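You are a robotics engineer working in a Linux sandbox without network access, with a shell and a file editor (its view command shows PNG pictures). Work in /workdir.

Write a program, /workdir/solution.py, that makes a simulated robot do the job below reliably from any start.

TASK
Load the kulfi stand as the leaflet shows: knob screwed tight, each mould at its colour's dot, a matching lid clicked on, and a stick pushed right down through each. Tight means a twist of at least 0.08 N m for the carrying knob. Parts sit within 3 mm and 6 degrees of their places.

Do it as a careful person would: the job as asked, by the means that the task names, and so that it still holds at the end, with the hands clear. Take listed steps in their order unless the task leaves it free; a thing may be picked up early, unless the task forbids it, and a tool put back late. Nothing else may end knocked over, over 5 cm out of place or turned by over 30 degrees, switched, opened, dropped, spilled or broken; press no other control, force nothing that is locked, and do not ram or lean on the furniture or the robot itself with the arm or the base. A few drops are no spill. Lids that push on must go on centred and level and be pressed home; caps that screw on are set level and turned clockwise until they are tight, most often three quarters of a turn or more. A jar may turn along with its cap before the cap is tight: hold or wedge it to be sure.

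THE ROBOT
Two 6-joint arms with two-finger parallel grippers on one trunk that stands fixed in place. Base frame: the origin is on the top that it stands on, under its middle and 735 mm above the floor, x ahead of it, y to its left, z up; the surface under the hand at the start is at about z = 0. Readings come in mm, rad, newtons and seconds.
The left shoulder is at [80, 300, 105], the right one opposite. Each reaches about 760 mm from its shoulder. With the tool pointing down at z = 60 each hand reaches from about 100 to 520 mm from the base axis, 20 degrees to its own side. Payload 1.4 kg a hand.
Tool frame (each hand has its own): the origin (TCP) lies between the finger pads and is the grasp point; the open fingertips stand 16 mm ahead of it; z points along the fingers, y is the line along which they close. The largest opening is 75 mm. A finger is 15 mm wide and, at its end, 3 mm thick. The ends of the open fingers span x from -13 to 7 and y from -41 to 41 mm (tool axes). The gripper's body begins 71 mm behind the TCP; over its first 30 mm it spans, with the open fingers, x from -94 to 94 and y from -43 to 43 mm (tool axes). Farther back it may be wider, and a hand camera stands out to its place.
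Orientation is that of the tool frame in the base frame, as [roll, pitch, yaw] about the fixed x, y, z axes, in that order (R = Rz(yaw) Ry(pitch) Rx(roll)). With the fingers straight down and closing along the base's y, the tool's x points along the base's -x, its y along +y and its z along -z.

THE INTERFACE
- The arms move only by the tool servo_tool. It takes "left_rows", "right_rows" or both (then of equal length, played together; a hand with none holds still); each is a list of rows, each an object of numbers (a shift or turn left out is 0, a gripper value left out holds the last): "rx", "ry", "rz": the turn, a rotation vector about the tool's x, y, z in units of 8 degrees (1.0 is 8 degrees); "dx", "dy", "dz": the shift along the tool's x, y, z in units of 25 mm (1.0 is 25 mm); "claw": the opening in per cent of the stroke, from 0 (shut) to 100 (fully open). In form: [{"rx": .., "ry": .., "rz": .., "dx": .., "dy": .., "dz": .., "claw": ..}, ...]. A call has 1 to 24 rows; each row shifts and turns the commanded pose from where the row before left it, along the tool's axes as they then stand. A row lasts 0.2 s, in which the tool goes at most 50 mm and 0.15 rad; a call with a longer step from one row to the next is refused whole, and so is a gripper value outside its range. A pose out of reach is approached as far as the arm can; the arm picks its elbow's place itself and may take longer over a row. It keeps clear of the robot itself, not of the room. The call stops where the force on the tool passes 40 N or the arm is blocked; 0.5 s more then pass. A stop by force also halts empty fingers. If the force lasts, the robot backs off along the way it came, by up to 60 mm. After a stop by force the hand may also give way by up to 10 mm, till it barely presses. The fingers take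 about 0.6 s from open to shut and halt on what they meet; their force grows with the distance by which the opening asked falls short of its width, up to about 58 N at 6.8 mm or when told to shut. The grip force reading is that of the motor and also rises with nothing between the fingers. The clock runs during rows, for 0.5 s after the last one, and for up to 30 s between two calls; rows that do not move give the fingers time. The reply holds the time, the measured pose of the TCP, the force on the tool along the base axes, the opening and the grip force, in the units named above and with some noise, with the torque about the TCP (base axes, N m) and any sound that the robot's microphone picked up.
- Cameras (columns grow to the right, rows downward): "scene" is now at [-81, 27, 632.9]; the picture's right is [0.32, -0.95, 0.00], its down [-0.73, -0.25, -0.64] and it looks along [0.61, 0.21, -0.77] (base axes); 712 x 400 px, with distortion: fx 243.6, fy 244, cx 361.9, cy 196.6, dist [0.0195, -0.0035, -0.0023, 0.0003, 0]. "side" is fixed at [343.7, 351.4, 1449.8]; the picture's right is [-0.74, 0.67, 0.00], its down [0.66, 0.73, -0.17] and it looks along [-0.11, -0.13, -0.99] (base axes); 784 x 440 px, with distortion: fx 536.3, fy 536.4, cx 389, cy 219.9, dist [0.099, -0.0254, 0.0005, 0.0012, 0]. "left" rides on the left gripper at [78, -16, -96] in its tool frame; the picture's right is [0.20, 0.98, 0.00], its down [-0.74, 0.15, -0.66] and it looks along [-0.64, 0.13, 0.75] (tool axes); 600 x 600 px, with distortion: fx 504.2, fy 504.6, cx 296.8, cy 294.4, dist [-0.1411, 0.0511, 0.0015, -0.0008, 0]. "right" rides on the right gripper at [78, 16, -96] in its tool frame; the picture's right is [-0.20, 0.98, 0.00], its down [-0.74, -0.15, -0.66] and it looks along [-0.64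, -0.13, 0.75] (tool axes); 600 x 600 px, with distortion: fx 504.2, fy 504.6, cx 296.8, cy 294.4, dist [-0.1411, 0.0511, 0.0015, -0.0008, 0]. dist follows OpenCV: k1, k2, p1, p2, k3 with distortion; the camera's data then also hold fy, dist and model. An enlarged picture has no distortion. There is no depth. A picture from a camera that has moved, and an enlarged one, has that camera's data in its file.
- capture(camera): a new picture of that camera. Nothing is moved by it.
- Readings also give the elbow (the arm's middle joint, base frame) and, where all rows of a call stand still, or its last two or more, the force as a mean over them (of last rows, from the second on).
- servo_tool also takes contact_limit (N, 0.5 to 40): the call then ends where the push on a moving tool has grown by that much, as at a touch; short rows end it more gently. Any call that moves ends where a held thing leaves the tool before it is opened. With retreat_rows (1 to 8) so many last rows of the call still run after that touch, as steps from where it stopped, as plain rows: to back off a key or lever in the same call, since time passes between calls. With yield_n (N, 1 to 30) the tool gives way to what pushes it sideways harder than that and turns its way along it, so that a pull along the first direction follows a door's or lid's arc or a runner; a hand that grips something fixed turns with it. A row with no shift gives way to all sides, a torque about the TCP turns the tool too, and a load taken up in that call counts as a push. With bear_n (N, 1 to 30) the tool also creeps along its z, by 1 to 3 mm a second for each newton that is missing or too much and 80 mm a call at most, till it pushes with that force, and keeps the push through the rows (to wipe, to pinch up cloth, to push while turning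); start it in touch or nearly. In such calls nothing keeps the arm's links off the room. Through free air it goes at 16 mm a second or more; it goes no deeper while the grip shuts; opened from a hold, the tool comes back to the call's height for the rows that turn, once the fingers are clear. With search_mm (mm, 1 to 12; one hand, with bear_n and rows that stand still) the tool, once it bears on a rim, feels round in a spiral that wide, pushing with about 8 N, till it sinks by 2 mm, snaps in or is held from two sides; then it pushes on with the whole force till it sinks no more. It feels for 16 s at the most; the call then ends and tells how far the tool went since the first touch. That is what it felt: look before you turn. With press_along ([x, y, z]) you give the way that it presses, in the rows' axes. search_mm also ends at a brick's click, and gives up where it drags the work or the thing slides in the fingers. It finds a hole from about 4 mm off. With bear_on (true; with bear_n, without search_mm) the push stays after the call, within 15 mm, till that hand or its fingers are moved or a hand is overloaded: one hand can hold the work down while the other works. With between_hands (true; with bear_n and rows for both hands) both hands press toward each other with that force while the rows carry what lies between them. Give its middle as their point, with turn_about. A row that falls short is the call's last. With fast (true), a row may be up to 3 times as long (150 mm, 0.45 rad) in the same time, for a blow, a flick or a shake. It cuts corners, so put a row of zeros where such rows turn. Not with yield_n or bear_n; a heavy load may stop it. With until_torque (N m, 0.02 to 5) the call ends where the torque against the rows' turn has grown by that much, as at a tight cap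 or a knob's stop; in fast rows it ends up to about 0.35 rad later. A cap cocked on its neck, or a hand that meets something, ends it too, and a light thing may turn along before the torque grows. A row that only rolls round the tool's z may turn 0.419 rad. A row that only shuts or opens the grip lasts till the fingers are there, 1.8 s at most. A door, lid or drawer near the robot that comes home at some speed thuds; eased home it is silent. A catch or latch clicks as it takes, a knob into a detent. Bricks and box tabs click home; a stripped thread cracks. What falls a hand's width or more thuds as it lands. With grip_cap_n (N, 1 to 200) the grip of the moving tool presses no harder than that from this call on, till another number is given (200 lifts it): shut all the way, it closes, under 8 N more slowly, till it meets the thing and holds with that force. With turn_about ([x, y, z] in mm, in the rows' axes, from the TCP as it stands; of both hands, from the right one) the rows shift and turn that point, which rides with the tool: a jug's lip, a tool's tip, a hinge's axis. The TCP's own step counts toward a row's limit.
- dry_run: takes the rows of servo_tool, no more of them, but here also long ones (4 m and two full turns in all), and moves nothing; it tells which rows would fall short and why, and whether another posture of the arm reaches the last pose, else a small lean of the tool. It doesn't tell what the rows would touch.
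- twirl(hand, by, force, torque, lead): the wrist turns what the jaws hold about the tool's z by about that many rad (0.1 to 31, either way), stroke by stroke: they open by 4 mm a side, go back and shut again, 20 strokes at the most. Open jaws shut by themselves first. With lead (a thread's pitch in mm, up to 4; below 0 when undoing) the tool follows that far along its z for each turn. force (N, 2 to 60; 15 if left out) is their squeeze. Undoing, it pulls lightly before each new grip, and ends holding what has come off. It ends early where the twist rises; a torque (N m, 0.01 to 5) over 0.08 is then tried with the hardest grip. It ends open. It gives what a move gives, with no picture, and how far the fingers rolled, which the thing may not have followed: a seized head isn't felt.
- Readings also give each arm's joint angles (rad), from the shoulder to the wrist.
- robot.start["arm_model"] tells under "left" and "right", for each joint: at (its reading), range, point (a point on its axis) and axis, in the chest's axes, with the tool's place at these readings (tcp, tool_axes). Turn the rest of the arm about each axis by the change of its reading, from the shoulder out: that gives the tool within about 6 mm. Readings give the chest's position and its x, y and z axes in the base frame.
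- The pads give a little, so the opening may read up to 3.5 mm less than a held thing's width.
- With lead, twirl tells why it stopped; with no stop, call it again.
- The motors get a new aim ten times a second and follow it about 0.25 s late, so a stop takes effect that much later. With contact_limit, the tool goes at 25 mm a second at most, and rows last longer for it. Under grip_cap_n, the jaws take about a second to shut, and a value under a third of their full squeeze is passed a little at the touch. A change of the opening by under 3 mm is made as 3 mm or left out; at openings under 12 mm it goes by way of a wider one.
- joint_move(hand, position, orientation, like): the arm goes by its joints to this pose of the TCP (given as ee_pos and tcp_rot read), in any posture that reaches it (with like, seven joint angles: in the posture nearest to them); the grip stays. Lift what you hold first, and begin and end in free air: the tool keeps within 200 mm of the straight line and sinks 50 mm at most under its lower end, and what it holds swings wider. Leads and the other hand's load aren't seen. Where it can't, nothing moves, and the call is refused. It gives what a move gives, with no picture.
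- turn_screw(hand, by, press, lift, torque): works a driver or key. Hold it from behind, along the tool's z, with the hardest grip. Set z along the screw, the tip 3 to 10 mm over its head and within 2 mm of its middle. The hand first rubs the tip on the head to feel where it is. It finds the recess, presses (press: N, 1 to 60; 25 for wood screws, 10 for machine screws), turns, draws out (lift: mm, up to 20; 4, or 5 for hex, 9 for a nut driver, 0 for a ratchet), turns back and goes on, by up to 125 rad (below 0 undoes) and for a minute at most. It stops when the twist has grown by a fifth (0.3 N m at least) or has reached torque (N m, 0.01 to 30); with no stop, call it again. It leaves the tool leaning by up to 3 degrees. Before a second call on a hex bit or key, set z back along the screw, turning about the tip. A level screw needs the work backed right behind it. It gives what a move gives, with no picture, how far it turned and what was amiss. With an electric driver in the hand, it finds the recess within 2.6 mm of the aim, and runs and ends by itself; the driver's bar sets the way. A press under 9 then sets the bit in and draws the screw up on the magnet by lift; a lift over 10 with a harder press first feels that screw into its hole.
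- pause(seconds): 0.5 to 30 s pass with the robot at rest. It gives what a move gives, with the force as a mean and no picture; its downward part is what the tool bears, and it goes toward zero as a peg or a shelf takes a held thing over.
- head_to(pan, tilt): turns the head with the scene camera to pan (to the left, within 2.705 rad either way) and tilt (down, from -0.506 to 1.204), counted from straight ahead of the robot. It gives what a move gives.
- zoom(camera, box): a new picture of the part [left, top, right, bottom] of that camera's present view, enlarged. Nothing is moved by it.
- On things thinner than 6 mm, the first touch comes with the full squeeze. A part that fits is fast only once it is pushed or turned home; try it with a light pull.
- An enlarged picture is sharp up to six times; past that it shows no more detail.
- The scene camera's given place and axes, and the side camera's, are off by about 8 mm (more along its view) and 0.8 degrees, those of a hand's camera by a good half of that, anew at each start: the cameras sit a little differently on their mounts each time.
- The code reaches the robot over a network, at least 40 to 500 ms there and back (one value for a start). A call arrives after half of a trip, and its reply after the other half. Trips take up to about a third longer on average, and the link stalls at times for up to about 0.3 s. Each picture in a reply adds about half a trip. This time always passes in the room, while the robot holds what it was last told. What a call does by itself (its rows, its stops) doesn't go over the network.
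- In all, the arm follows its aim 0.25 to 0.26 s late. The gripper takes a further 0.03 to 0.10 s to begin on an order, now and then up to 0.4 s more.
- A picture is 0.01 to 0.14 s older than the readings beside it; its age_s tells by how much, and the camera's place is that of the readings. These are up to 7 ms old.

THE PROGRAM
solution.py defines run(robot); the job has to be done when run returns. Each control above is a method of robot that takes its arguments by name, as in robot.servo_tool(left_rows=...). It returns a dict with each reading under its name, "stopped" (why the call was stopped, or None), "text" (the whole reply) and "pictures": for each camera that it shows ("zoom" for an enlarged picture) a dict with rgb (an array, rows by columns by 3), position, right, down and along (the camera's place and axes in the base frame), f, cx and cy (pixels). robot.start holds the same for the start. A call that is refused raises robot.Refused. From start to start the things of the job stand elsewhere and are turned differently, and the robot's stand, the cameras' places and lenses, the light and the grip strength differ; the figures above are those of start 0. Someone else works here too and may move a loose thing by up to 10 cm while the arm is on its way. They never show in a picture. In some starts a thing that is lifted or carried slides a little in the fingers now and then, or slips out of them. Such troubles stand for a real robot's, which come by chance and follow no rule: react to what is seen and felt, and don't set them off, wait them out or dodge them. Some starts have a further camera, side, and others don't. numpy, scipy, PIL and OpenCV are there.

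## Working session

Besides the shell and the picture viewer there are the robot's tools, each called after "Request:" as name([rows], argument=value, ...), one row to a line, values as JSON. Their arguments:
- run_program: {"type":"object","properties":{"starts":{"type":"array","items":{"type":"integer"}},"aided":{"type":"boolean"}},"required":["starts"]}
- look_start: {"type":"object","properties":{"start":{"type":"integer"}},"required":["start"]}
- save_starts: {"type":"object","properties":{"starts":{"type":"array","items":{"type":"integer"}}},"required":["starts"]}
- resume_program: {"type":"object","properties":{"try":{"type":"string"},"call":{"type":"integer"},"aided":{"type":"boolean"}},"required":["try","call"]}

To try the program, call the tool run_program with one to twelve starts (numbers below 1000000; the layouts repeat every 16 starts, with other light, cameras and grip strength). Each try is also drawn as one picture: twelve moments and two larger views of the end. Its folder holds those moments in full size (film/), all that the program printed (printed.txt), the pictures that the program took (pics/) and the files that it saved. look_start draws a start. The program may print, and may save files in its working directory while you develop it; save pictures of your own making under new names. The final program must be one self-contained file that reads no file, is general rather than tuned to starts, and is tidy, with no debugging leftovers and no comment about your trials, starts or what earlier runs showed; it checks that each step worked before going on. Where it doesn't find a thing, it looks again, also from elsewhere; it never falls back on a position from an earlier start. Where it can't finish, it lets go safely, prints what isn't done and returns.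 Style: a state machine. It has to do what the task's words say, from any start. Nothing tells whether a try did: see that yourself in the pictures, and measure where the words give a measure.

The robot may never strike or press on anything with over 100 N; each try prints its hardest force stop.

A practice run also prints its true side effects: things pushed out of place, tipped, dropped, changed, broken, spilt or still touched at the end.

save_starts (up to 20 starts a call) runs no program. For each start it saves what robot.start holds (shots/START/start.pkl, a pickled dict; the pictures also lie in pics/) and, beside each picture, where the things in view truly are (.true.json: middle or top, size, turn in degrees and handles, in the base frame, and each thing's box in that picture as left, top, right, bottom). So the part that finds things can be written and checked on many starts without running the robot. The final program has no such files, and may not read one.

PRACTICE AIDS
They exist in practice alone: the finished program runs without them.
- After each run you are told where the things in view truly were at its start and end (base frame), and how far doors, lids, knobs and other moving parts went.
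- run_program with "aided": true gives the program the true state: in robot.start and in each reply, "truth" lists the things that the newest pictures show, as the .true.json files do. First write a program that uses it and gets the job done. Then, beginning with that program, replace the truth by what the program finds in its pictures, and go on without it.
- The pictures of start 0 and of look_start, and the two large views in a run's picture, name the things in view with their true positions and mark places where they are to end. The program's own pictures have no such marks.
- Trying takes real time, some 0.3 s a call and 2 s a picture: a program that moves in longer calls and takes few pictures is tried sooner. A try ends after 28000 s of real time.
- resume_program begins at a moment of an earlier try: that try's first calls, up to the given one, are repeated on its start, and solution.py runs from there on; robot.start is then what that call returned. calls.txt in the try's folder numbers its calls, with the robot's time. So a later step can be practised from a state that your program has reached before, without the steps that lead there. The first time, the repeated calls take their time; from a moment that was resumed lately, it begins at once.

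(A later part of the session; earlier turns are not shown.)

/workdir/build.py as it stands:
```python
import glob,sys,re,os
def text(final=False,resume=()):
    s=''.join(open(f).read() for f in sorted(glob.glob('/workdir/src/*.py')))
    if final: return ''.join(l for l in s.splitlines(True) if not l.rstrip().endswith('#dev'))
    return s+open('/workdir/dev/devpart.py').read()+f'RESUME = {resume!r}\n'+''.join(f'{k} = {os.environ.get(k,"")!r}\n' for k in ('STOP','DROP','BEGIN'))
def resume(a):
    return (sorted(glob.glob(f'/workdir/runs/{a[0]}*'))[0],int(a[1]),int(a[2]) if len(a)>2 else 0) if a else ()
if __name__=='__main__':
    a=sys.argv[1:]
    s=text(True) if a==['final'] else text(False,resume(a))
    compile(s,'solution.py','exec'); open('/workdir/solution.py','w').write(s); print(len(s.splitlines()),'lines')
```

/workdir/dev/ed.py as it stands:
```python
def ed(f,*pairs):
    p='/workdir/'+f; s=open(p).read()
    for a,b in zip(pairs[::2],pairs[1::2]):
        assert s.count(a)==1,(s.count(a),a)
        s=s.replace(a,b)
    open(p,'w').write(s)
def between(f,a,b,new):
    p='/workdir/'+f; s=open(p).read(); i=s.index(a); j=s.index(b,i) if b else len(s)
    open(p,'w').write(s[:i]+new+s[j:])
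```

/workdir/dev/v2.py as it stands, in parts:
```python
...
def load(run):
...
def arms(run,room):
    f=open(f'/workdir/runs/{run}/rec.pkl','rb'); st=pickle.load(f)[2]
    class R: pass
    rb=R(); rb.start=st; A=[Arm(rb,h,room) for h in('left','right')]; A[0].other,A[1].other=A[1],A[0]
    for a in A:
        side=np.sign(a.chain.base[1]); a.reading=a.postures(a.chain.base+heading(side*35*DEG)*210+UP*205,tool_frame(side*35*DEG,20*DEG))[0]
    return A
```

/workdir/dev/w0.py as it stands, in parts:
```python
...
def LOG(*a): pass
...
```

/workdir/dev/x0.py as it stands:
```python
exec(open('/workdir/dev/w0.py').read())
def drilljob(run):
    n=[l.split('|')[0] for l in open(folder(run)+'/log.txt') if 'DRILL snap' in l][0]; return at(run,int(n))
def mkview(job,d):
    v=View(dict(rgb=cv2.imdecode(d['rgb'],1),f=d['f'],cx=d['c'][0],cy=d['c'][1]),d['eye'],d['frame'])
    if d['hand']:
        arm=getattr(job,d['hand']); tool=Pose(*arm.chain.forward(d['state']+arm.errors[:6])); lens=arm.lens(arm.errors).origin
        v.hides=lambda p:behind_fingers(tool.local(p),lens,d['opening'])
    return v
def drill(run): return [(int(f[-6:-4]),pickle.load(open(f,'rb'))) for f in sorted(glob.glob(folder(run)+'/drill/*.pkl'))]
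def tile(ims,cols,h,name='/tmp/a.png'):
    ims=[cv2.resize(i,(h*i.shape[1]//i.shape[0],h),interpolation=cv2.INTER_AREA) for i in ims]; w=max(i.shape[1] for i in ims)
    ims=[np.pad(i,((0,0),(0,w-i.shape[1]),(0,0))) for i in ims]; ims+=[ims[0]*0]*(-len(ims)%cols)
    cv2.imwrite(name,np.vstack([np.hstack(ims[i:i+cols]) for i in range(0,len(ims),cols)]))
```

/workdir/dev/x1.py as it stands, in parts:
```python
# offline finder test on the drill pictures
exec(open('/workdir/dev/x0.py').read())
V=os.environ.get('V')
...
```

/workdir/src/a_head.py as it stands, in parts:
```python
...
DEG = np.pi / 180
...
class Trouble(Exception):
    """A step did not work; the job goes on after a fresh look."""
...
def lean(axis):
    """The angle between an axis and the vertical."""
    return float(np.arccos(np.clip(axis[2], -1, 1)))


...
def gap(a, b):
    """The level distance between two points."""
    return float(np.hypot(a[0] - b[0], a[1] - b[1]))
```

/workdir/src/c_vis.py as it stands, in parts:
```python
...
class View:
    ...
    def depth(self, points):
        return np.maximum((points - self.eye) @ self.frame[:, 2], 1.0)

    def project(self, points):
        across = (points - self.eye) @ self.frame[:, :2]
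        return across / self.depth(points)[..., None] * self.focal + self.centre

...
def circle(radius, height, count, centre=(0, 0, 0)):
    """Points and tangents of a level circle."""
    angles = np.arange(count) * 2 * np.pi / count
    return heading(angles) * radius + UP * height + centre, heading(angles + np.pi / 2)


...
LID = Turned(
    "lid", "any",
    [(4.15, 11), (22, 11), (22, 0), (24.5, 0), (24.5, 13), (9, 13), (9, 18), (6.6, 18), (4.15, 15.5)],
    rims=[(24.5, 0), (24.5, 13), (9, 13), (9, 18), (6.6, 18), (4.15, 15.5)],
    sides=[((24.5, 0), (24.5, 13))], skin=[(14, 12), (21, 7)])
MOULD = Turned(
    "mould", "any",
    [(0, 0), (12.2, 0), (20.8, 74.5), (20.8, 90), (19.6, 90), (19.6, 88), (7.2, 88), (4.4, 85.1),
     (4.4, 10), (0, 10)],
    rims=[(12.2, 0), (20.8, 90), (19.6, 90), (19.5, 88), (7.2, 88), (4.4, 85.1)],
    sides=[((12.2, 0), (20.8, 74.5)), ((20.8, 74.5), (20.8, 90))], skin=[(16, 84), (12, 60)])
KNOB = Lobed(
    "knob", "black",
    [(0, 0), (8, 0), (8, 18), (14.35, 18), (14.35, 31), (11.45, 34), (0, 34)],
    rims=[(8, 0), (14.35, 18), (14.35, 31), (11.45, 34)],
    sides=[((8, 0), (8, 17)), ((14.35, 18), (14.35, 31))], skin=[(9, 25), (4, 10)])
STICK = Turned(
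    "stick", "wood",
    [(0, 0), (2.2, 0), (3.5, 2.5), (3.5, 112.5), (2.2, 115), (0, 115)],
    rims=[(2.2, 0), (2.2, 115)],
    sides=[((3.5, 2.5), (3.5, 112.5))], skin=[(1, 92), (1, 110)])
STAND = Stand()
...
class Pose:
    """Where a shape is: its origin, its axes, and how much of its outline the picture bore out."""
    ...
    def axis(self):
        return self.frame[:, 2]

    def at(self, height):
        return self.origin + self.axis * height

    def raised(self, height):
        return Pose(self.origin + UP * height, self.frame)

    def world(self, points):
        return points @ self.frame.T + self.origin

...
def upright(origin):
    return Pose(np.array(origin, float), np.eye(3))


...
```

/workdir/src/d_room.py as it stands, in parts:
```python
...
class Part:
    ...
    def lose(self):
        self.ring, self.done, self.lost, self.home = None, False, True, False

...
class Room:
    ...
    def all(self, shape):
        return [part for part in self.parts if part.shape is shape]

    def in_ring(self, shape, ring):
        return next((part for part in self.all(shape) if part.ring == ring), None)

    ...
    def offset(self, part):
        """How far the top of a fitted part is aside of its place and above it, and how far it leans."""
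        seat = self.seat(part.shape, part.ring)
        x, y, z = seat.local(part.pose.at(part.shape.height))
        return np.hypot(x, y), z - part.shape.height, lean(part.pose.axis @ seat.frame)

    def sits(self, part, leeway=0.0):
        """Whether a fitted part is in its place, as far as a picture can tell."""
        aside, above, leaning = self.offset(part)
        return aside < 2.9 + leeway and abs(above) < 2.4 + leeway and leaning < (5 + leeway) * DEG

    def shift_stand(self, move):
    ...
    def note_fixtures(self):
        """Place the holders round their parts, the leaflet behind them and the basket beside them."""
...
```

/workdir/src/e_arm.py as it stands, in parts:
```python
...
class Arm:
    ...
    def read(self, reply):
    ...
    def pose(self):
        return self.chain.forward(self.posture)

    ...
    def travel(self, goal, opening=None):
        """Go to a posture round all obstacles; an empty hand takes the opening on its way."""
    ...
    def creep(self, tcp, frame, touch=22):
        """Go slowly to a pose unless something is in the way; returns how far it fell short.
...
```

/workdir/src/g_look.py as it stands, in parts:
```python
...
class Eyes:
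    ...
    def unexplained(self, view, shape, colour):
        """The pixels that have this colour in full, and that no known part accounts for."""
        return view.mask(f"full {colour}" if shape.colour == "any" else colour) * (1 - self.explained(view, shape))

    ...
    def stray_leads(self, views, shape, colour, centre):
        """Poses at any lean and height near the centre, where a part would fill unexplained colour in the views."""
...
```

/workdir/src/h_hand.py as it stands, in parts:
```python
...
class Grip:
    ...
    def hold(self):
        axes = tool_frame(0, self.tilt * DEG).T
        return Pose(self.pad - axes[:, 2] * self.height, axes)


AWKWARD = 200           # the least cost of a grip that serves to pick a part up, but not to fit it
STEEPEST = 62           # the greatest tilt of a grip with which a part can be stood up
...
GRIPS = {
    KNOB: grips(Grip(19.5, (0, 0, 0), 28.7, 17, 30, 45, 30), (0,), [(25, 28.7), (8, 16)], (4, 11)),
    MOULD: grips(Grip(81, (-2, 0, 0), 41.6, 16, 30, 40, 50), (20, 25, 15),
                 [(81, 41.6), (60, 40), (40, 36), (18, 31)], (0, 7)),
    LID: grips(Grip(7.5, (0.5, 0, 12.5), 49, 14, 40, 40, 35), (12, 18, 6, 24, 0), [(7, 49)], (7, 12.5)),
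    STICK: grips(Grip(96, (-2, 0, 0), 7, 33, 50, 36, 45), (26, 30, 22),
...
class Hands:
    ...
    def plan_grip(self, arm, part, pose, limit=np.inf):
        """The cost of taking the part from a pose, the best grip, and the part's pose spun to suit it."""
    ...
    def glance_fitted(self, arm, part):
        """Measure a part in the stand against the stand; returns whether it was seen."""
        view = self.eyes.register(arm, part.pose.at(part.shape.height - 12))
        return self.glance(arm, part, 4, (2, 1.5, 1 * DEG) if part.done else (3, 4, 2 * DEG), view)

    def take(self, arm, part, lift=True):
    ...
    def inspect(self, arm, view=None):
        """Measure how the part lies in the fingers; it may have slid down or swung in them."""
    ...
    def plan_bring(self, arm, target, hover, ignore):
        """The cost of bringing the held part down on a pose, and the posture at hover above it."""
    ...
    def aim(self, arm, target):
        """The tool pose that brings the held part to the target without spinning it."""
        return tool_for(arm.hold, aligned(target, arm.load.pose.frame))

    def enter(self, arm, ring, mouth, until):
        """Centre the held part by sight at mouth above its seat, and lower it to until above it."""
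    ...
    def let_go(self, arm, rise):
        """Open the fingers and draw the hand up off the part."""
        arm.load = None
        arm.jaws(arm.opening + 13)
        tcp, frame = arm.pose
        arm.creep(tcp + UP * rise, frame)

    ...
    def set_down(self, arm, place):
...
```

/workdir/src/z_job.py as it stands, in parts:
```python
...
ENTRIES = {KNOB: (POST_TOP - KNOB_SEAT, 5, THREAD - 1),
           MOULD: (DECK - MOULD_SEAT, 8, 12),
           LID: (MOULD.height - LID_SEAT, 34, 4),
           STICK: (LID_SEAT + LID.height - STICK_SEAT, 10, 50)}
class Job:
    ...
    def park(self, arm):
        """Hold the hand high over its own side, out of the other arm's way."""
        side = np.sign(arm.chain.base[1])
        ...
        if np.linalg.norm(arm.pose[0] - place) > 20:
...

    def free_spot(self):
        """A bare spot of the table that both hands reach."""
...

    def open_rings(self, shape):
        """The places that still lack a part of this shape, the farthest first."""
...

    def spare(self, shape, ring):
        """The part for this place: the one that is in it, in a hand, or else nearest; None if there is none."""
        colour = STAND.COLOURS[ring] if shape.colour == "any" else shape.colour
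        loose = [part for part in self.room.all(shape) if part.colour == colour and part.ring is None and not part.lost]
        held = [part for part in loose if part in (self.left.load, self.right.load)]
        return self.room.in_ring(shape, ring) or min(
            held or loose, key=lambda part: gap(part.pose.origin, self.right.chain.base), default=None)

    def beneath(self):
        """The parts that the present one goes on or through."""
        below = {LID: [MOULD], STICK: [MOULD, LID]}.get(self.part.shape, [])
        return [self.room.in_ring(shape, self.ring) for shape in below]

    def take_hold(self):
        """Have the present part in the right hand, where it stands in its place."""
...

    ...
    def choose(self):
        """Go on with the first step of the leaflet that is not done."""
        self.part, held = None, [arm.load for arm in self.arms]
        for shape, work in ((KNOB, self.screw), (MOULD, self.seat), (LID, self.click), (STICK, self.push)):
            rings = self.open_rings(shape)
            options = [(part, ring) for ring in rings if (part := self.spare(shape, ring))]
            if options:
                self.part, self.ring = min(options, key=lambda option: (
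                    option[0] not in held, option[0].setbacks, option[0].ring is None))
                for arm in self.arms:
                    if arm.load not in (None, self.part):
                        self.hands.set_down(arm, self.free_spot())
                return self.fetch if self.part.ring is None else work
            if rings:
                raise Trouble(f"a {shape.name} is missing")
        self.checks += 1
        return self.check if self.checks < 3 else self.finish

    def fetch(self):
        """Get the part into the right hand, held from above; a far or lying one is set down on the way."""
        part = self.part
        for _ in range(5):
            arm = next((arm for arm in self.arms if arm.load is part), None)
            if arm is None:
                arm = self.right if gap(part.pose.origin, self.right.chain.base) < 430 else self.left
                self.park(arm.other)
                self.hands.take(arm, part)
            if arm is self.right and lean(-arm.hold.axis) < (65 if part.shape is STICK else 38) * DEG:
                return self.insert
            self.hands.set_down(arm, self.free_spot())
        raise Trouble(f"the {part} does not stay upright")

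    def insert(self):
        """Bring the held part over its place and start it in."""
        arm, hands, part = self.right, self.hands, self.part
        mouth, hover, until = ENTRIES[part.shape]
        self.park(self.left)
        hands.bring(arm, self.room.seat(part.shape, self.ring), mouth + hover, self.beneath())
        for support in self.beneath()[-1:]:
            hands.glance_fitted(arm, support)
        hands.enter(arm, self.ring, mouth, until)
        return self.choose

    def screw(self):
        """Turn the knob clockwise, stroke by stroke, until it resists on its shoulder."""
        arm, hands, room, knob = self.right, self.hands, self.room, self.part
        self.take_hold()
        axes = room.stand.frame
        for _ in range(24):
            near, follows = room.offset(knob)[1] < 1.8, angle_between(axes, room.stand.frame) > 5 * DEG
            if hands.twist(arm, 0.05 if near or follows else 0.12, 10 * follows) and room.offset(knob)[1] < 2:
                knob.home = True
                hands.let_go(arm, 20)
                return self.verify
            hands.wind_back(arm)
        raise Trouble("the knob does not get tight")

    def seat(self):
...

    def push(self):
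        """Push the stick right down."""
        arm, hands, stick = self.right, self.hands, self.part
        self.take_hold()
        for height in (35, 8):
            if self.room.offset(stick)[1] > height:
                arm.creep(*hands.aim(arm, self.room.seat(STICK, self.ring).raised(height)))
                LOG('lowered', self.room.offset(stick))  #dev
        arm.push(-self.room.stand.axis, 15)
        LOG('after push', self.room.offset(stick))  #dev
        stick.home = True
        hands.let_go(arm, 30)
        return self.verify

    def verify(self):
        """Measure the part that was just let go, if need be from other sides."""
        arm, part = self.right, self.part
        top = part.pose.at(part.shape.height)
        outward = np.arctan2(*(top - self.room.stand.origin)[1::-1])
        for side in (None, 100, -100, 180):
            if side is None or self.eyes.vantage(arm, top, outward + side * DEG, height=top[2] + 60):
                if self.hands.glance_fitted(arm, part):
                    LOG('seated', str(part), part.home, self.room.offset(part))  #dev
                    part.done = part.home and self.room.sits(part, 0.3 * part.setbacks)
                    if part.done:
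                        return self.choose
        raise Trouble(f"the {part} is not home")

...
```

```bash
cd /workdir && cat dev/ed.py && cat > /tmp/e1.py <<'EOF'
import sys; sys.path.insert(0,'/workdir/dev')
from ed import *
between('z_job.py', '    def spare(self, shape, ring):', '    def beneath(self):', '''    def suits(self, part, ring):
        """Whether the part is in this place, or is free to go there."""
        inside = self.room.in_ring(part.shape, ring)
        if inside or part.ring is not None or part.lost:
            return inside is part
        return part.shape.colour != "any" or part.colour == STAND.COLOURS[ring]

    def urgency(self, part):
        """A sort key that puts first what is held, has not failed, is half fitted, or lies in the way."""
        in_the_way = gap(part.pose.world(part.shape.middle), self.room.stand.origin) < 105 or lean(part.pose.axis) > 35 * DEG
        return part not in (self.left.load, self.right.load), part.setbacks, part.ring is None, not in_the_way

    def taker(self, part):
        """An arm that can get at the part, with the other one out of its way."""
        near = gap(part.pose.origin, self.right.chain.base) < 430
        for arm in self.arms[::-1 if near else 1]:
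            self.park(arm.other)
            if self.hands.plan_grip(arm, part, part.pose)[1]:
                return arm
        raise Trouble(f"neither hand can get at the {part}")

    def shortfall(self):
        """How far above its seat the right hand has to stop with a part that it holds awkwardly."""
        arm = self.right
        if arm.load is None or arm.grip.cost < AWKWARD:
            return 0
        return max(GRIPS[arm.load.shape][0].height - arm.grip.height, 0) + 12

''')
between('z_job.py', '        self.part, held = None,', '            if rings:', '''        self.part = None
        for shape, work in ((KNOB, self.screw), (MOULD, self.seat), (LID, self.click), (STICK, self.push)):
            rings = self.open_rings(shape)
            parts = sorted(self.room.all(shape), key=lambda part: gap(part.pose.origin, self.right.chain.base))
            options = [part for ring in rings for part in parts if self.suits(part, ring)]
            if options:
                self.part = min(options, key=self.urgency)
                self.ring = self.part.ring
                for arm in self.arms:
                    if arm.load not in (None, self.part):
                        self.hands.set_down(arm, self.free_spot())
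                return self.fetch if self.ring is None else work
''')
between('z_job.py', '    def fetch(self):', '    def screw(self):', '''    def fetch(self):
        """Get the part into the right hand, held so that it can be fitted; else it is set down on the way."""
        part = self.part
        for _ in range(6):
            arm = next((arm for arm in self.arms if arm.load is part), None)
            if arm is None:
                arm = self.taker(part)
                self.hands.take(arm, part)
            if part.shape is STICK:
                fits = abs(arm.grip.tilt) <= STEEPEST
            else:
                fits = arm.grip.cost < AWKWARD and lean(-arm.hold.axis) < 38 * DEG
            if fits and arm is self.right:
                return self.insert
            self.hands.set_down(arm, self.free_spot())
        raise Trouble(f"the {part} does not stay upright")

    def insert(self):
        """Bring the held part over the first place that the hand can get at, and start it in."""
        arm, hands, part, short = self.right, self.hands, self.part, self.shortfall()
        mouth, hover, until = ENTRIES[part.shape]
        self.park(self.left)
        for ring in self.open_rings(part.shape):
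            if self.suits(part, ring):
                self.ring, target = ring, self.room.seat(part.shape, ring).raised(short)
                cost, posture = hands.plan_bring(arm, target, mouth + hover - short, self.beneath())
                if cost < np.inf:
                    break
        else:
            hands.set_down(arm, self.free_spot())
            raise Trouble(f"the {part} cannot be brought to its place as it is held")
        arm.travel(posture)
        hands.inspect(arm)
        for support in self.beneath()[-1:]:
            hands.glance_fitted(arm, support)
        hands.enter(arm, self.ring, mouth, until)
        return self.choose

''')
between('z_job.py', '    def push(self):', '    def verify(self):', '''    def push(self):
        """Push the stick right down; one that is held awkwardly is let go part way, to be taken afresh."""
        arm, hands, stick, short = self.right, self.hands, self.part, self.shortfall()
        self.take_hold()
        seat = self.room.seat(STICK, self.ring)
        if self.room.offset(stick)[1] > (short or 8):
            arm.creep(*hands.aim(arm, seat.raised(short or 8)))
        if short:
            hands.let_go(arm, 45)
            stick.lose()
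            return self.check
        arm.push(-seat.axis, 13)
        above = self.room.offset(stick)[1]
        LOG('after push', self.room.offset(stick))  #dev
        hands.let_go(arm, 30)
        stick.home, stick.pose = above < 3.5 + stick.setbacks, seat.raised(max(above, 0))
        return self.verify

''')
ed('d_room.py', '''        aside, above, leaning = self.offset(part)
''', '''        aside, above, leaning = self.offset(part)
        leeway += 1.3 * (part.shape is STICK)
''')
EOF
python3 /tmp/e1.py && python3 build.py && cat dev/x0.py dev/x1.py dev/w0.py dev/v5.py
```

```text
def ed(f,*pairs):
    p='/workdir/'+f; s=open(p).read()
    for a,b in zip(pairs[::2],pairs[1::2]):
        assert s.count(a)==1,(s.count(a),a)
        s=s.replace(a,b)
    open(p,'w').write(s)
def between(f,a,b,new):
    p='/workdir/'+f; s=open(p).read(); i=s.index(a); j=s.index(b,i) if b else len(s)
    open(p,'w').write(s[:i]+new+s[j:])Traceback (most recent call last):
  File "/tmp/e1.py", line 3, in <module>
    between('z_job.py', '    def spare(self, shape, ring):', '    def beneath(self):', '''    def suits(self, part, ring):
    ~~~~~~~^^^^^^^^^^^^^^^^^^^^^^^^^^^^^^^^^^^^^^^^^^^^^^^^^^^^^^^^^^^^^^^^^^^^^^^^^^^^^^^^^^^^^^^^^^^^^^^^^^^^^^^^^^^^^^^
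            """Whether the part is in this place, or is free to go there."""
            ^^^^^^^^^^^^^^^^^^^^^^^^^^^^^^^^^^^^^^^^^^^^^^^^^^^^^^^^^^^^^^^^
    ...<25 lines>...
    
    
    ''')
    ^^^^
  File "/workdir/dev/ed.py", line 8, in between
    p='/workdir/'+f; s=open(p).read(); i=s.index(a); j=s.index(b,i) if b else len(s)
                       ~~~~^^^
FileNotFoundError: [Errno 2] No such file or directory: '/workdir/z_job.py'
```

```bash
cd /workdir && sed -i "s#p='/workdir/'+f;#p='/workdir/'+(f if '/' in f else 'src/'+f);#" dev/ed.py && python3 /tmp/e1.py && python3 build.py && cat dev/x0.py dev/x1.py dev/w0.py dev/v5.py
```

```text
2348 lines
exec(open('/workdir/dev/w0.py').read())
def drilljob(run):
    n=[l.split('|')[0] for l in open(folder(run)+'/log.txt') if 'DRILL snap' in l][0]; return at(run,int(n))
def mkview(job,d):
    v=View(dict(rgb=cv2.imdecode(d['rgb'],1),f=d['f'],cx=d['c'][0],cy=d['c'][1]),d['eye'],d['frame'])
    if d['hand']:
        arm=getattr(job,d['hand']); tool=Pose(*arm.chain.forward(d['state']+arm.errors[:6])); lens=arm.lens(arm.errors).origin
        v.hides=lambda p:behind_fingers(tool.local(p),lens,d['opening'])
    return v
def drill(run): return [(int(f[-6:-4]),pickle.load(open(f,'rb'))) for f in sorted(glob.glob(folder(run)+'/drill/*.pkl'))]
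def tile(ims,cols,h,name='/tmp/a.png'):
    ims=[cv2.resize(i,(h*i.shape[1]//i.shape[0],h),interpolation=cv2.INTER_AREA) for i in ims]; w=max(i.shape[1] for i in ims)
    ims=[np.pad(i,((0,0),(0,w-i.shape[1]),(0,0))) for i in ims]; ims+=[ims[0]*0]*(-len(ims)%cols)
    cv2.imwrite(name,np.vstack([np.hstack(ims[i:i+cols]) for i in range(0,len(ims),cols)]))
# offline finder test on the drill pictures
exec(open('/workdir/dev/x0.py').read())
V=os.environ.get('V')
def SHOW(view,items,text,hidden=None,guess=None):
    sh,po=items[0]
    if V and ('discover' in text or V=='2'): print('      see',text,'sup %.2f'%po.support,po.world(sh.middle),'axis',po.axis)
for run in sys.argv[1:] or ('022_start6','022_start11'):
    job=drilljob(run); room,eyes=job.room,job.eyes; ims=[]; out=[]
    if run=='022_start6': room.all(STICK)[5].pose=upright((154.5,-288,12))
    room.note_fixtures()
    for n,d in drill(run):
        part=room.parts[d['part']]; part.lose(); near=[mkview(job,v) for v in d['near']]; over_=[mkview(job,v) for v in d['over']]
        if n==(9 if run=='022_start6' else 8): [p for p in room.all(LID) if p.colour=='green' and abs(p.pose.origin[0]-270)<8][0].pose=upright((301.5,239.5,12) if run=='022_start6' else (282,246.5,12))
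        if os.environ.get('ONLY') and str(n) not in os.environ['ONLY'].split():
            P=pickle.load(open(f'/workdir/cache/{run}_found.pkl','rb'))[n]
            for p,(o,f,l) in zip(room.parts,P): p.pose,p.lost=Pose(o,f),l
            continue
        t0=time.process_time(); lost=[p for p in room.parts if p.lost]; hints=eyes.census(near,over_,d['place'])
        found=[p for p in lost if not p.lost]; out.append((n,[(p.pose.origin,p.pose.frame,p.lost) for p in room.parts]))
        print(run,n,part,'cpu %.0f'%(time.process_time()-t0),[(str(p),p.pose.world(p.shape.middle).round(),round(lean(p.pose.axis)/DEG),round(p.pose.support,2)) for p in found] or 'NONE','truth',[(t['centre'],t['tilt']) for t in d['truth']],flush=True)
        ims.append(overlay(near[len(near)//2],[(p.shape,p.pose) for p in found],None,str(n)))
    if not os.environ.get('ONLY'): pickle.dump(dict(out),open(f'/workdir/cache/{run}_found.pkl','wb'))
    tile(ims,6,260,f'/tmp/{run}.png')
# at(run, call): Job restored from a snapshot, with the current src; recview(job, run, call): a recorded view
import sys,os; sys.path[:0]=['/workdir','/workdir/dev']
import build; exec(compile(build.text(),'sol','exec'))
from mont import mont
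os.makedirs('/tmp/w',exist_ok=True); os.chdir('/tmp/w')
def LOG(*a): pass
def folder(run): return sorted(glob.glob(f'/workdir/runs/{run}*'))[0]
def at(run,call):
    D=LOAD(folder(run),call)
    class R: Refused=RuntimeError
    rb=R(); rb.start=D['start']; job=Job(rb); RESTORE(job,D); return job
_old={}
def recview(job,run,call):
    name,kw,r=_old.setdefault(run,None) and _old[run][call] or _old.__setitem__(run,RECORDS(folder(run))) or _old[run][call]
    p=dict(r['pictures']['zoom']); p['rgb']=cv2.imread(p['file'])[...,::-1].copy(); job.robot.zoom=lambda **k:dict(pictures=dict(zoom=p))
    cam={'scene':job.eyes.head,'left':job.left,'right':job.right}[kw['camera']]
    if kw['camera']!='scene': cam.opening=r.get(cam.hand+'_opening') or next(_old[run][n][2][cam.hand+'_opening'] for n in range(call,0,-1) if cam.hand+'_opening' in _old[run][n][2])
    return cam.look(np.array([200.,0,0]),100)
def overlay(view,items,hidden=None,text=None):
    im=view.rgb[...,::-1].copy()
    for shape,pose in items:
        for u in view.project(visible_outline(view,shape,pose,hidden)[0]): cv2.circle(im,(int(u[0]*16),int(u[1]*16)),16,(0,0,255) if shape.name not in('mould','lid') else (255,0,0),-1,cv2.LINE_AA,4)
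    if text: cv2.putText(im,text,(4,20),0,0.7,(0,255,255),2)
    return im
exec(open('/workdir/dev/v2.py').read())
verbose=os.environ.get('V')
def SHOW(view,items,text,hidden=None,guess=None):
    sh,po=items[0]
    if verbose and 'discover' in text: print('   see',text,'view',views.index(view),'sup %.2f'%po.support,po.world(sh.middle),'axis',po.axis)
for run in sys.argv[1:] or RUNS:
    room,eyes,views,T=load(run); n=len(room.parts); t0=time.process_time()
    hints=eyes.census(views)
    print(run,'cpu %.0f'%(time.process_time()-t0),'missing',{s.name:eyes.missing(s) for s in COUNTS if eyes.missing(s)},'hints',[h.round() for h in hints])
    for p in room.parts[n:]:
        c=p.pose.world(p.shape.middle); t=min(T,key=lambda t:np.linalg.norm(c-t['centre']))
        if p.shape is not STICK or lean(p.pose.axis)>0.05 or np.linalg.norm(c-t['centre'])>20: print('   ',p,c,'lean %.0f'%(lean(p.pose.axis)/DEG),'sup %.2f'%p.pose.support,(t['name'],c-t['centre'],t.get('tilt')) if np.linalg.norm(c-t['centre'])<30 else '')
```

```bash
cd /workdir && cat dev/v2.py | head -30; ls cache; (timeout 550 python3 dev/v5.py > /tmp/v5.txt 2>&1 &) ; V=1 ONLY="10 11" timeout 500 python3 dev/x1.py 022_start6 2>&1 | cut -c1-220
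```

```text
exec(open('/workdir/dev/lib.py').read())
DEV={}
def LOG(*a): pass
def SHOW(*a,**k): pass
SH={s.name:s for s in (LID,MOULD,KNOB,STICK)}
def load(run):
    D=pickle.load(open(f'/workdir/cache/{run}.pkl','rb')); room=Room(); room.stand=Pose(*D['stand'])
    room.parts=[Part(SH[n],c,Pose(o,f),lost=l) for n,c,o,f,l in D['parts']]
    room.holders=[Box(*b) for b in D['holders']]; room.leaflet,room.basket,room.bare=D['leaflet'],D['basket'],D['bare']
    views=[]
    for v in D['views']:
        hides=None
        if v['tool']:
            tcp,fr,lens,op=v['tool']; hides=(lambda tool,lens,op:lambda p:behind_fingers(tool.local(p),lens,op))(Pose(tcp,fr),lens,op)
        views.append(View(v['pic'],v['eye'],v['frame'],hides))
    eyes=Eyes.__new__(Eyes); eyes.room=room
    return room,eyes,views,D['truth']
RUNS=['017_start%d'%s for s in (0,1,3,5,8,10,13,14)]
def arms(run,room):
    f=open(f'/workdir/runs/{run}/rec.pkl','rb'); st=pickle.load(f)[2]
    class R: pass
    rb=R(); rb.start=st; A=[Arm(rb,h,room) for h in('left','right')]; A[0].other,A[1].other=A[1],A[0]
    for a in A:
        side=np.sign(a.chain.base[1]); a.reading=a.postures(a.chain.base+heading(side*35*DEG)*210+UP*205,tool_frame(side*35*DEG,20*DEG))[0]
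    return A
017_start0.pkl
017_start1.pkl
017_start10.pkl
017_start13.pkl
017_start14.pkl
017_start3.pkl
017_start5.pkl
017_start8.pkl
018_start2_210.pkl
018_start9_402.pkl
022_start11_found.pkl
022_start6_found.pkl
dry.pkl
022_start6 10 stick cpu 11 NONE truth [([206.0, -243.0, 15.0], 90)]
022_start6 11 stick cpu 14 NONE truth [([254.0, -222.0, 43.0], 60)]
```

```bash
cd /workdir && cat > dev/x2.py <<'EOF'
# show the near views of drill cases, with the top-hat sign map
exec(open('/workdir/dev/x0.py').read())
ims=[]
for run,n in (('022_start6',10),('022_start6',11),('022_start11',0),('022_start11',1),('022_start11',11)):
    job=drilljob(run); d=dict(drill(run))[n]; print(run,n,[(t['centre'],t['tilt']) for t in d['truth']],d['place'],len(d['near']))
    vs=[mkview(job,v) for v in d['near']]
    ims+=[v.rgb[...,::-1] for v in vs]+[vs[0].rgb*0]*(3-len(vs))
tile(ims,5,380)
EOF
python3 dev/x2.py; cat /tmp/v5.txt
```

```text
022_start6 10 [([206.0, -243.0, 15.0], 90)] [ 205.57 -220.48   25.  ] 3
022_start6 11 [([254.0, -222.0, 43.0], 60)] [ 246.74 -237.31   25.  ] 3
022_start11 0 [([334.0, -303.0, 15.0], 90)] [ 344.19 -284.23   25.  ] 3
022_start11 1 [([312.0, -252.0, 47.0], 55), ([334.0, -304.0, 15.0], 90)] [ 296.83 -238.23   25.  ] 3
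022_start11 11 [([281.0, -332.0, 69.0], 6), ([183.0, -192.0, 19.0], 106)] [ 272.93 -328.62   25.  ] 3
```

View /tmp/a.png

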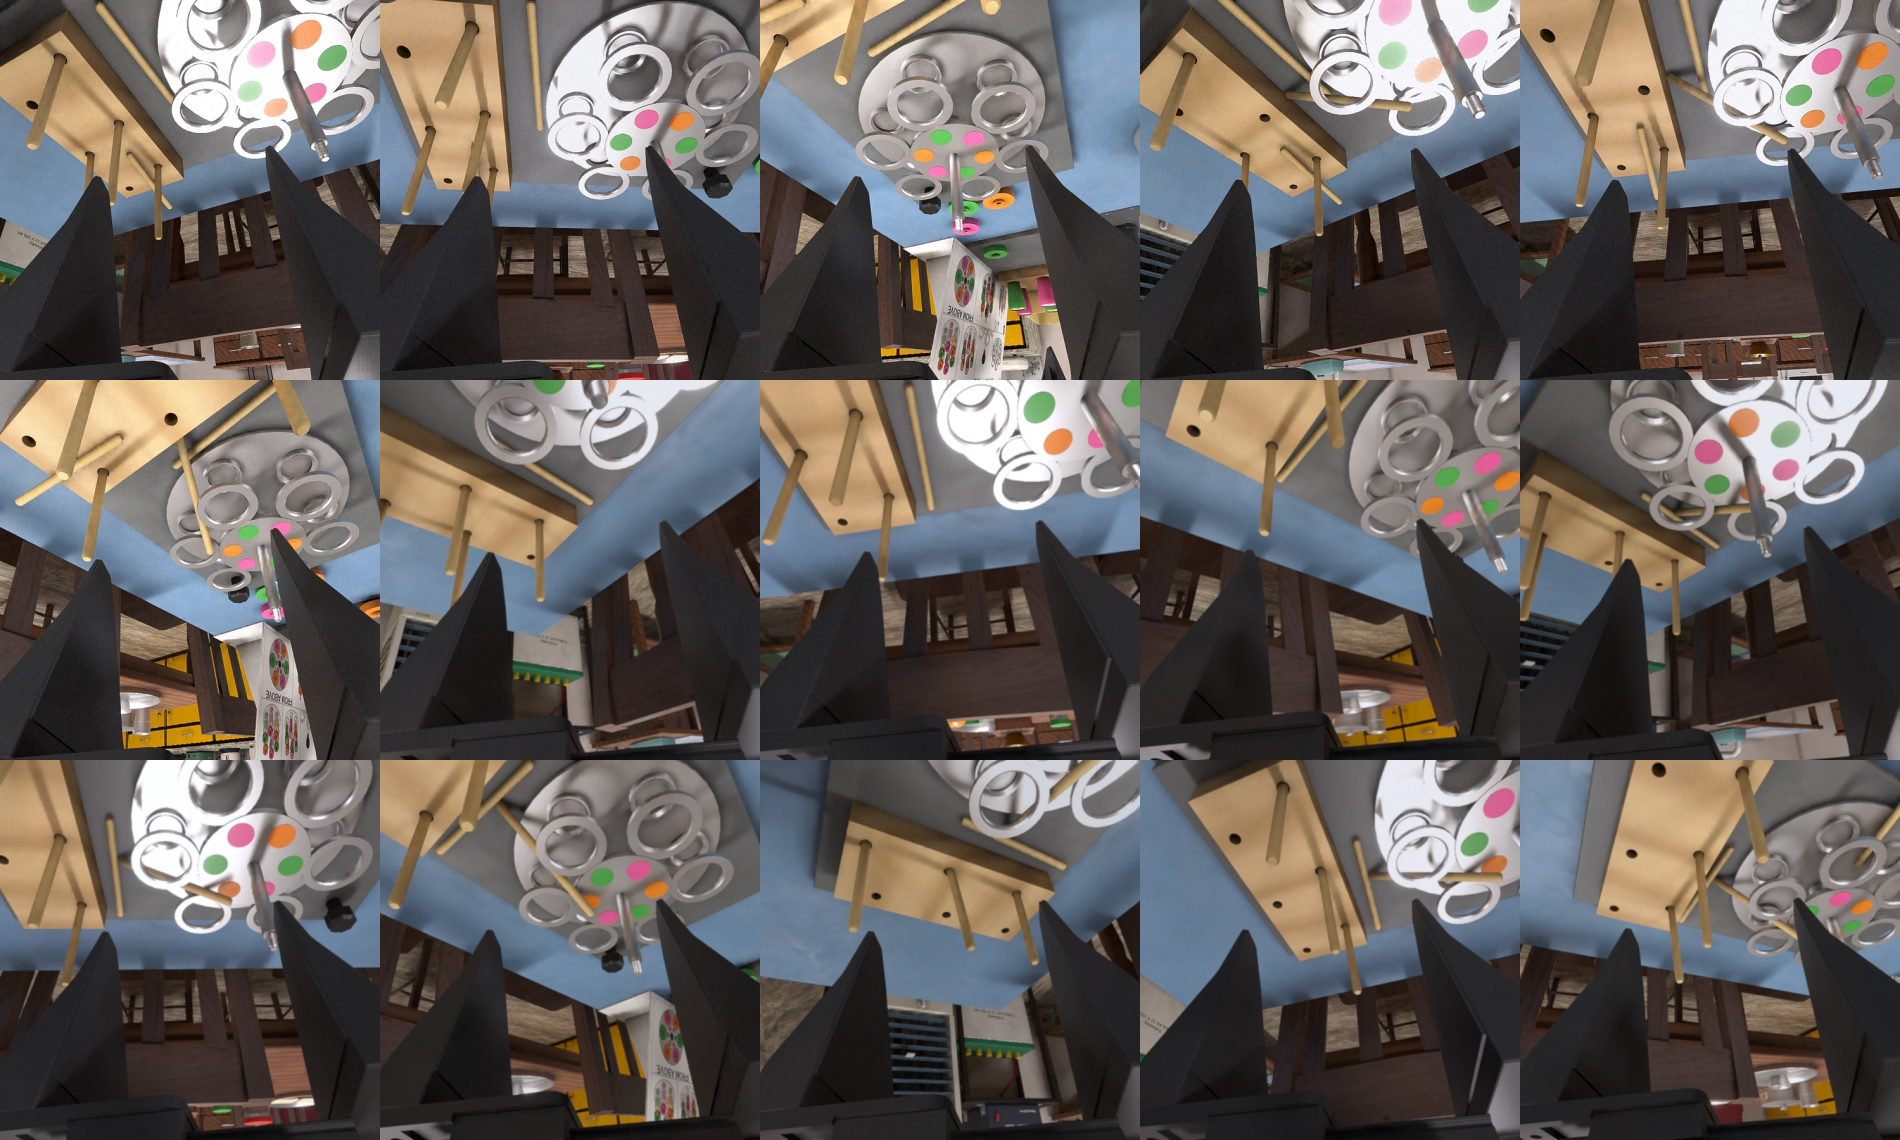

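```bash
cd /workdir && cat > dev/x2.py <<'EOF'
# show the sign maps of the stray search
exec(open('/workdir/dev/x0.py').read())
ims=[]
for run,n in (('022_start6',10),('022_start6',11),('022_start11',0),('022_start11',1)):
    job=drilljob(run); D=dict(drill(run)); d=D[n]; room,eyes=job.room,job.eyes
    if run=='022_start6': room.all(STICK)[5].pose=upright((154.5,-288,12))
    room.note_fixtures()
    F=pickle.load(open(f'/workdir/cache/{run}_found.pkl','rb'))[n]
    for p,(o,f,l) in zip(room.parts,F): p.pose,p.lost=Pose(o,f),l
    vs=[mkview(job,v) for v in d['near']+d['over']]; centre=d['place']
    L=list(eyes.stray_leads(vs,STICK,'wood',centre))
    print(run,n,[(t['centre'],t['tilt']) for t in d['truth']],[(p.world(STICK.middle).round(),p.axis.round(2),round(p.support,2)) for p,_,_ in L])
    for view in vs[:4]:
        scale, mask = view.focal / view.depth(centre), eyes.unexplained(view, STICK, 'wood')
        mask *= cv2.morphologyEx(view.mask('wood'), cv2.MORPH_TOPHAT, np.ones((int(15 * scale) + 1,) * 2))
        im=np.dstack([((mask+view.mask('wood'))*127).astype(np.uint8)]*3)
        for p,_,_ in L[:2]:
            for u in view.project(p.at(np.c_[np.arange(0,115,4)])): cv2.circle(im,(int(u[0]),int(u[1])),2,(0,0,255),-1)
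        ims.append(im[:400,:700])
tile(ims,4,270)
EOF
python3 dev/x2.py; cat /tmp/v5.txt
```

```text
022_start6 10 [([206.0, -243.0, 15.0], 90)] [(array([ 179., -246.,   13.]), array([1.  , 0.08, 0.04]), 0.4), (array([ 178., -246.,   14.]), array([1.  , 0.07, 0.04]), 0.37), (array([ 203., -245.,   15.]), array([-1.  , -0.09,  0.02]), 0.37), (array([ 203., -245.,   15.]), array([ 1.  ,  0.1 , -0.02]), 0.37)]
022_start6 11 [([254.0, -222.0, 43.0], 60)] [(array([ 202., -245.,   11.]), array([0.97, 0.16, 0.18]), 0.35), (array([ 203., -245.,   15.]), array([ 1.  ,  0.09, -0.02]), 0.33), (array([ 177., -248.,   16.]), array([-1.  , -0.08, -0.01]), 0.3), (array([ 185., -247.,   15.]), array([-1.  , -0.09,  0.01]), 0.3)]
022_start11 0 [([334.0, -303.0, 15.0], 90)] [(array([ 333., -306.,   14.]), array([ 1.  , -0.06,  0.01]), 0.46), (array([ 333., -306.,   13.]), array([ 1.  , -0.06,  0.01]), 0.45), (array([ 334., -306.,   15.]), array([ 1.  , -0.04, -0.03]), 0.35), (array([ 334., -306.,   15.]), array([-1.  ,  0.04,  0.03]), 0.34)]
022_start11 1 [([312.0, -252.0, 47.0], 55), ([334.0, -304.0, 15.0], 90)] [(array([ 333., -306.,   14.]), array([ 1.  , -0.05,  0.02]), 0.53), (array([ 333., -306.,   14.]), array([-1.  ,  0.05, -0.02]), 0.52), (array([ 333., -306.,   14.]), array([ 1.  , -0.05,  0.02]), 0.52), (array([ 333., -306.,   14.]), array([ 1.  , -0.05,  0.02]), 0.52)]
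017_start0 cpu 16 missing {'mould': 1, 'lid': 1} hints [array([128., 435.,  19.]), array([183., 211.,  17.]), array([122., 438.,  20.]), array([182., 210.,  20.])]
    pink mould [364.18 509.85  56.51] lean 1 sup 0.74 ('rose kulfi mould', array([ 1.18,  4.85, -0.49]), 0)
    orange mould [213.7  509.68  57.42] lean 1 sup 0.70 ('mango kulfi mould', array([0.7 , 4.68, 0.42]), 0)
017_start1 cpu 16 missing {'mould': 1} hints [array([164., 490.,  20.])]
    pink mould [365.29 501.99  57.15] lean 2 sup 0.73 ('rose kulfi mould', array([ 2.29, -3.01,  0.15]), 0)
    stick [ 274.67 -289.18   69.93] lean 3 sup 0.40 ('bamboo stick', array([-3.33, -4.18, -0.07]), 0)
    green lid [298.29 198.93  18.17] lean 29 sup 0.77 ('mould lid', array([ 2.29, -1.07, -1.83]), 29)
017_start3 cpu 6 missing {} hints []
    green lid [291.88 147.11  17.33] lean 22 sup 0.75 ('mould lid', array([-5.12,  1.11, -0.67]), 23)
017_start5 cpu 7 missing {} hints []
    orange mould [179.33 450.28  57.85] lean 1 sup 0.56 ('mango kulfi mould', array([-2.67,  1.28,  0.85]), 0)
    green lid [243.61 144.07  18.14] lean 27 sup 0.76 ('mould lid', array([-3.39,  0.07, -0.86]), 27)
017_start8 cpu 9 missing {'lid': 1} hints [array([162., 259.,  22.]), array([164., 260.,  20.])]
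    orange mould [206.16 494.99  58.03] lean 1 sup 0.71 ('mango kulfi mould', array([-2.84,  0.99,  1.03]), 0)
    green mould [281.71 494.71  57.97] lean 1 sup 0.75 ('pista kulfi mould', array([-2.29, -0.29,  0.97]), 0)
    pink lid [160.55 338.01  19.84] lean 25 sup 0.68 ('mould lid', array([-2.45,  0.01,  0.84]), 26)
017_start10 cpu 11 missing {'mould': 1} hints [array([119., 479.,  20.]), array([110., 482.,  20.])]
017_start13 cpu 4 missing {} hints []
017_start14 cpu 3 missing {} hints []
```

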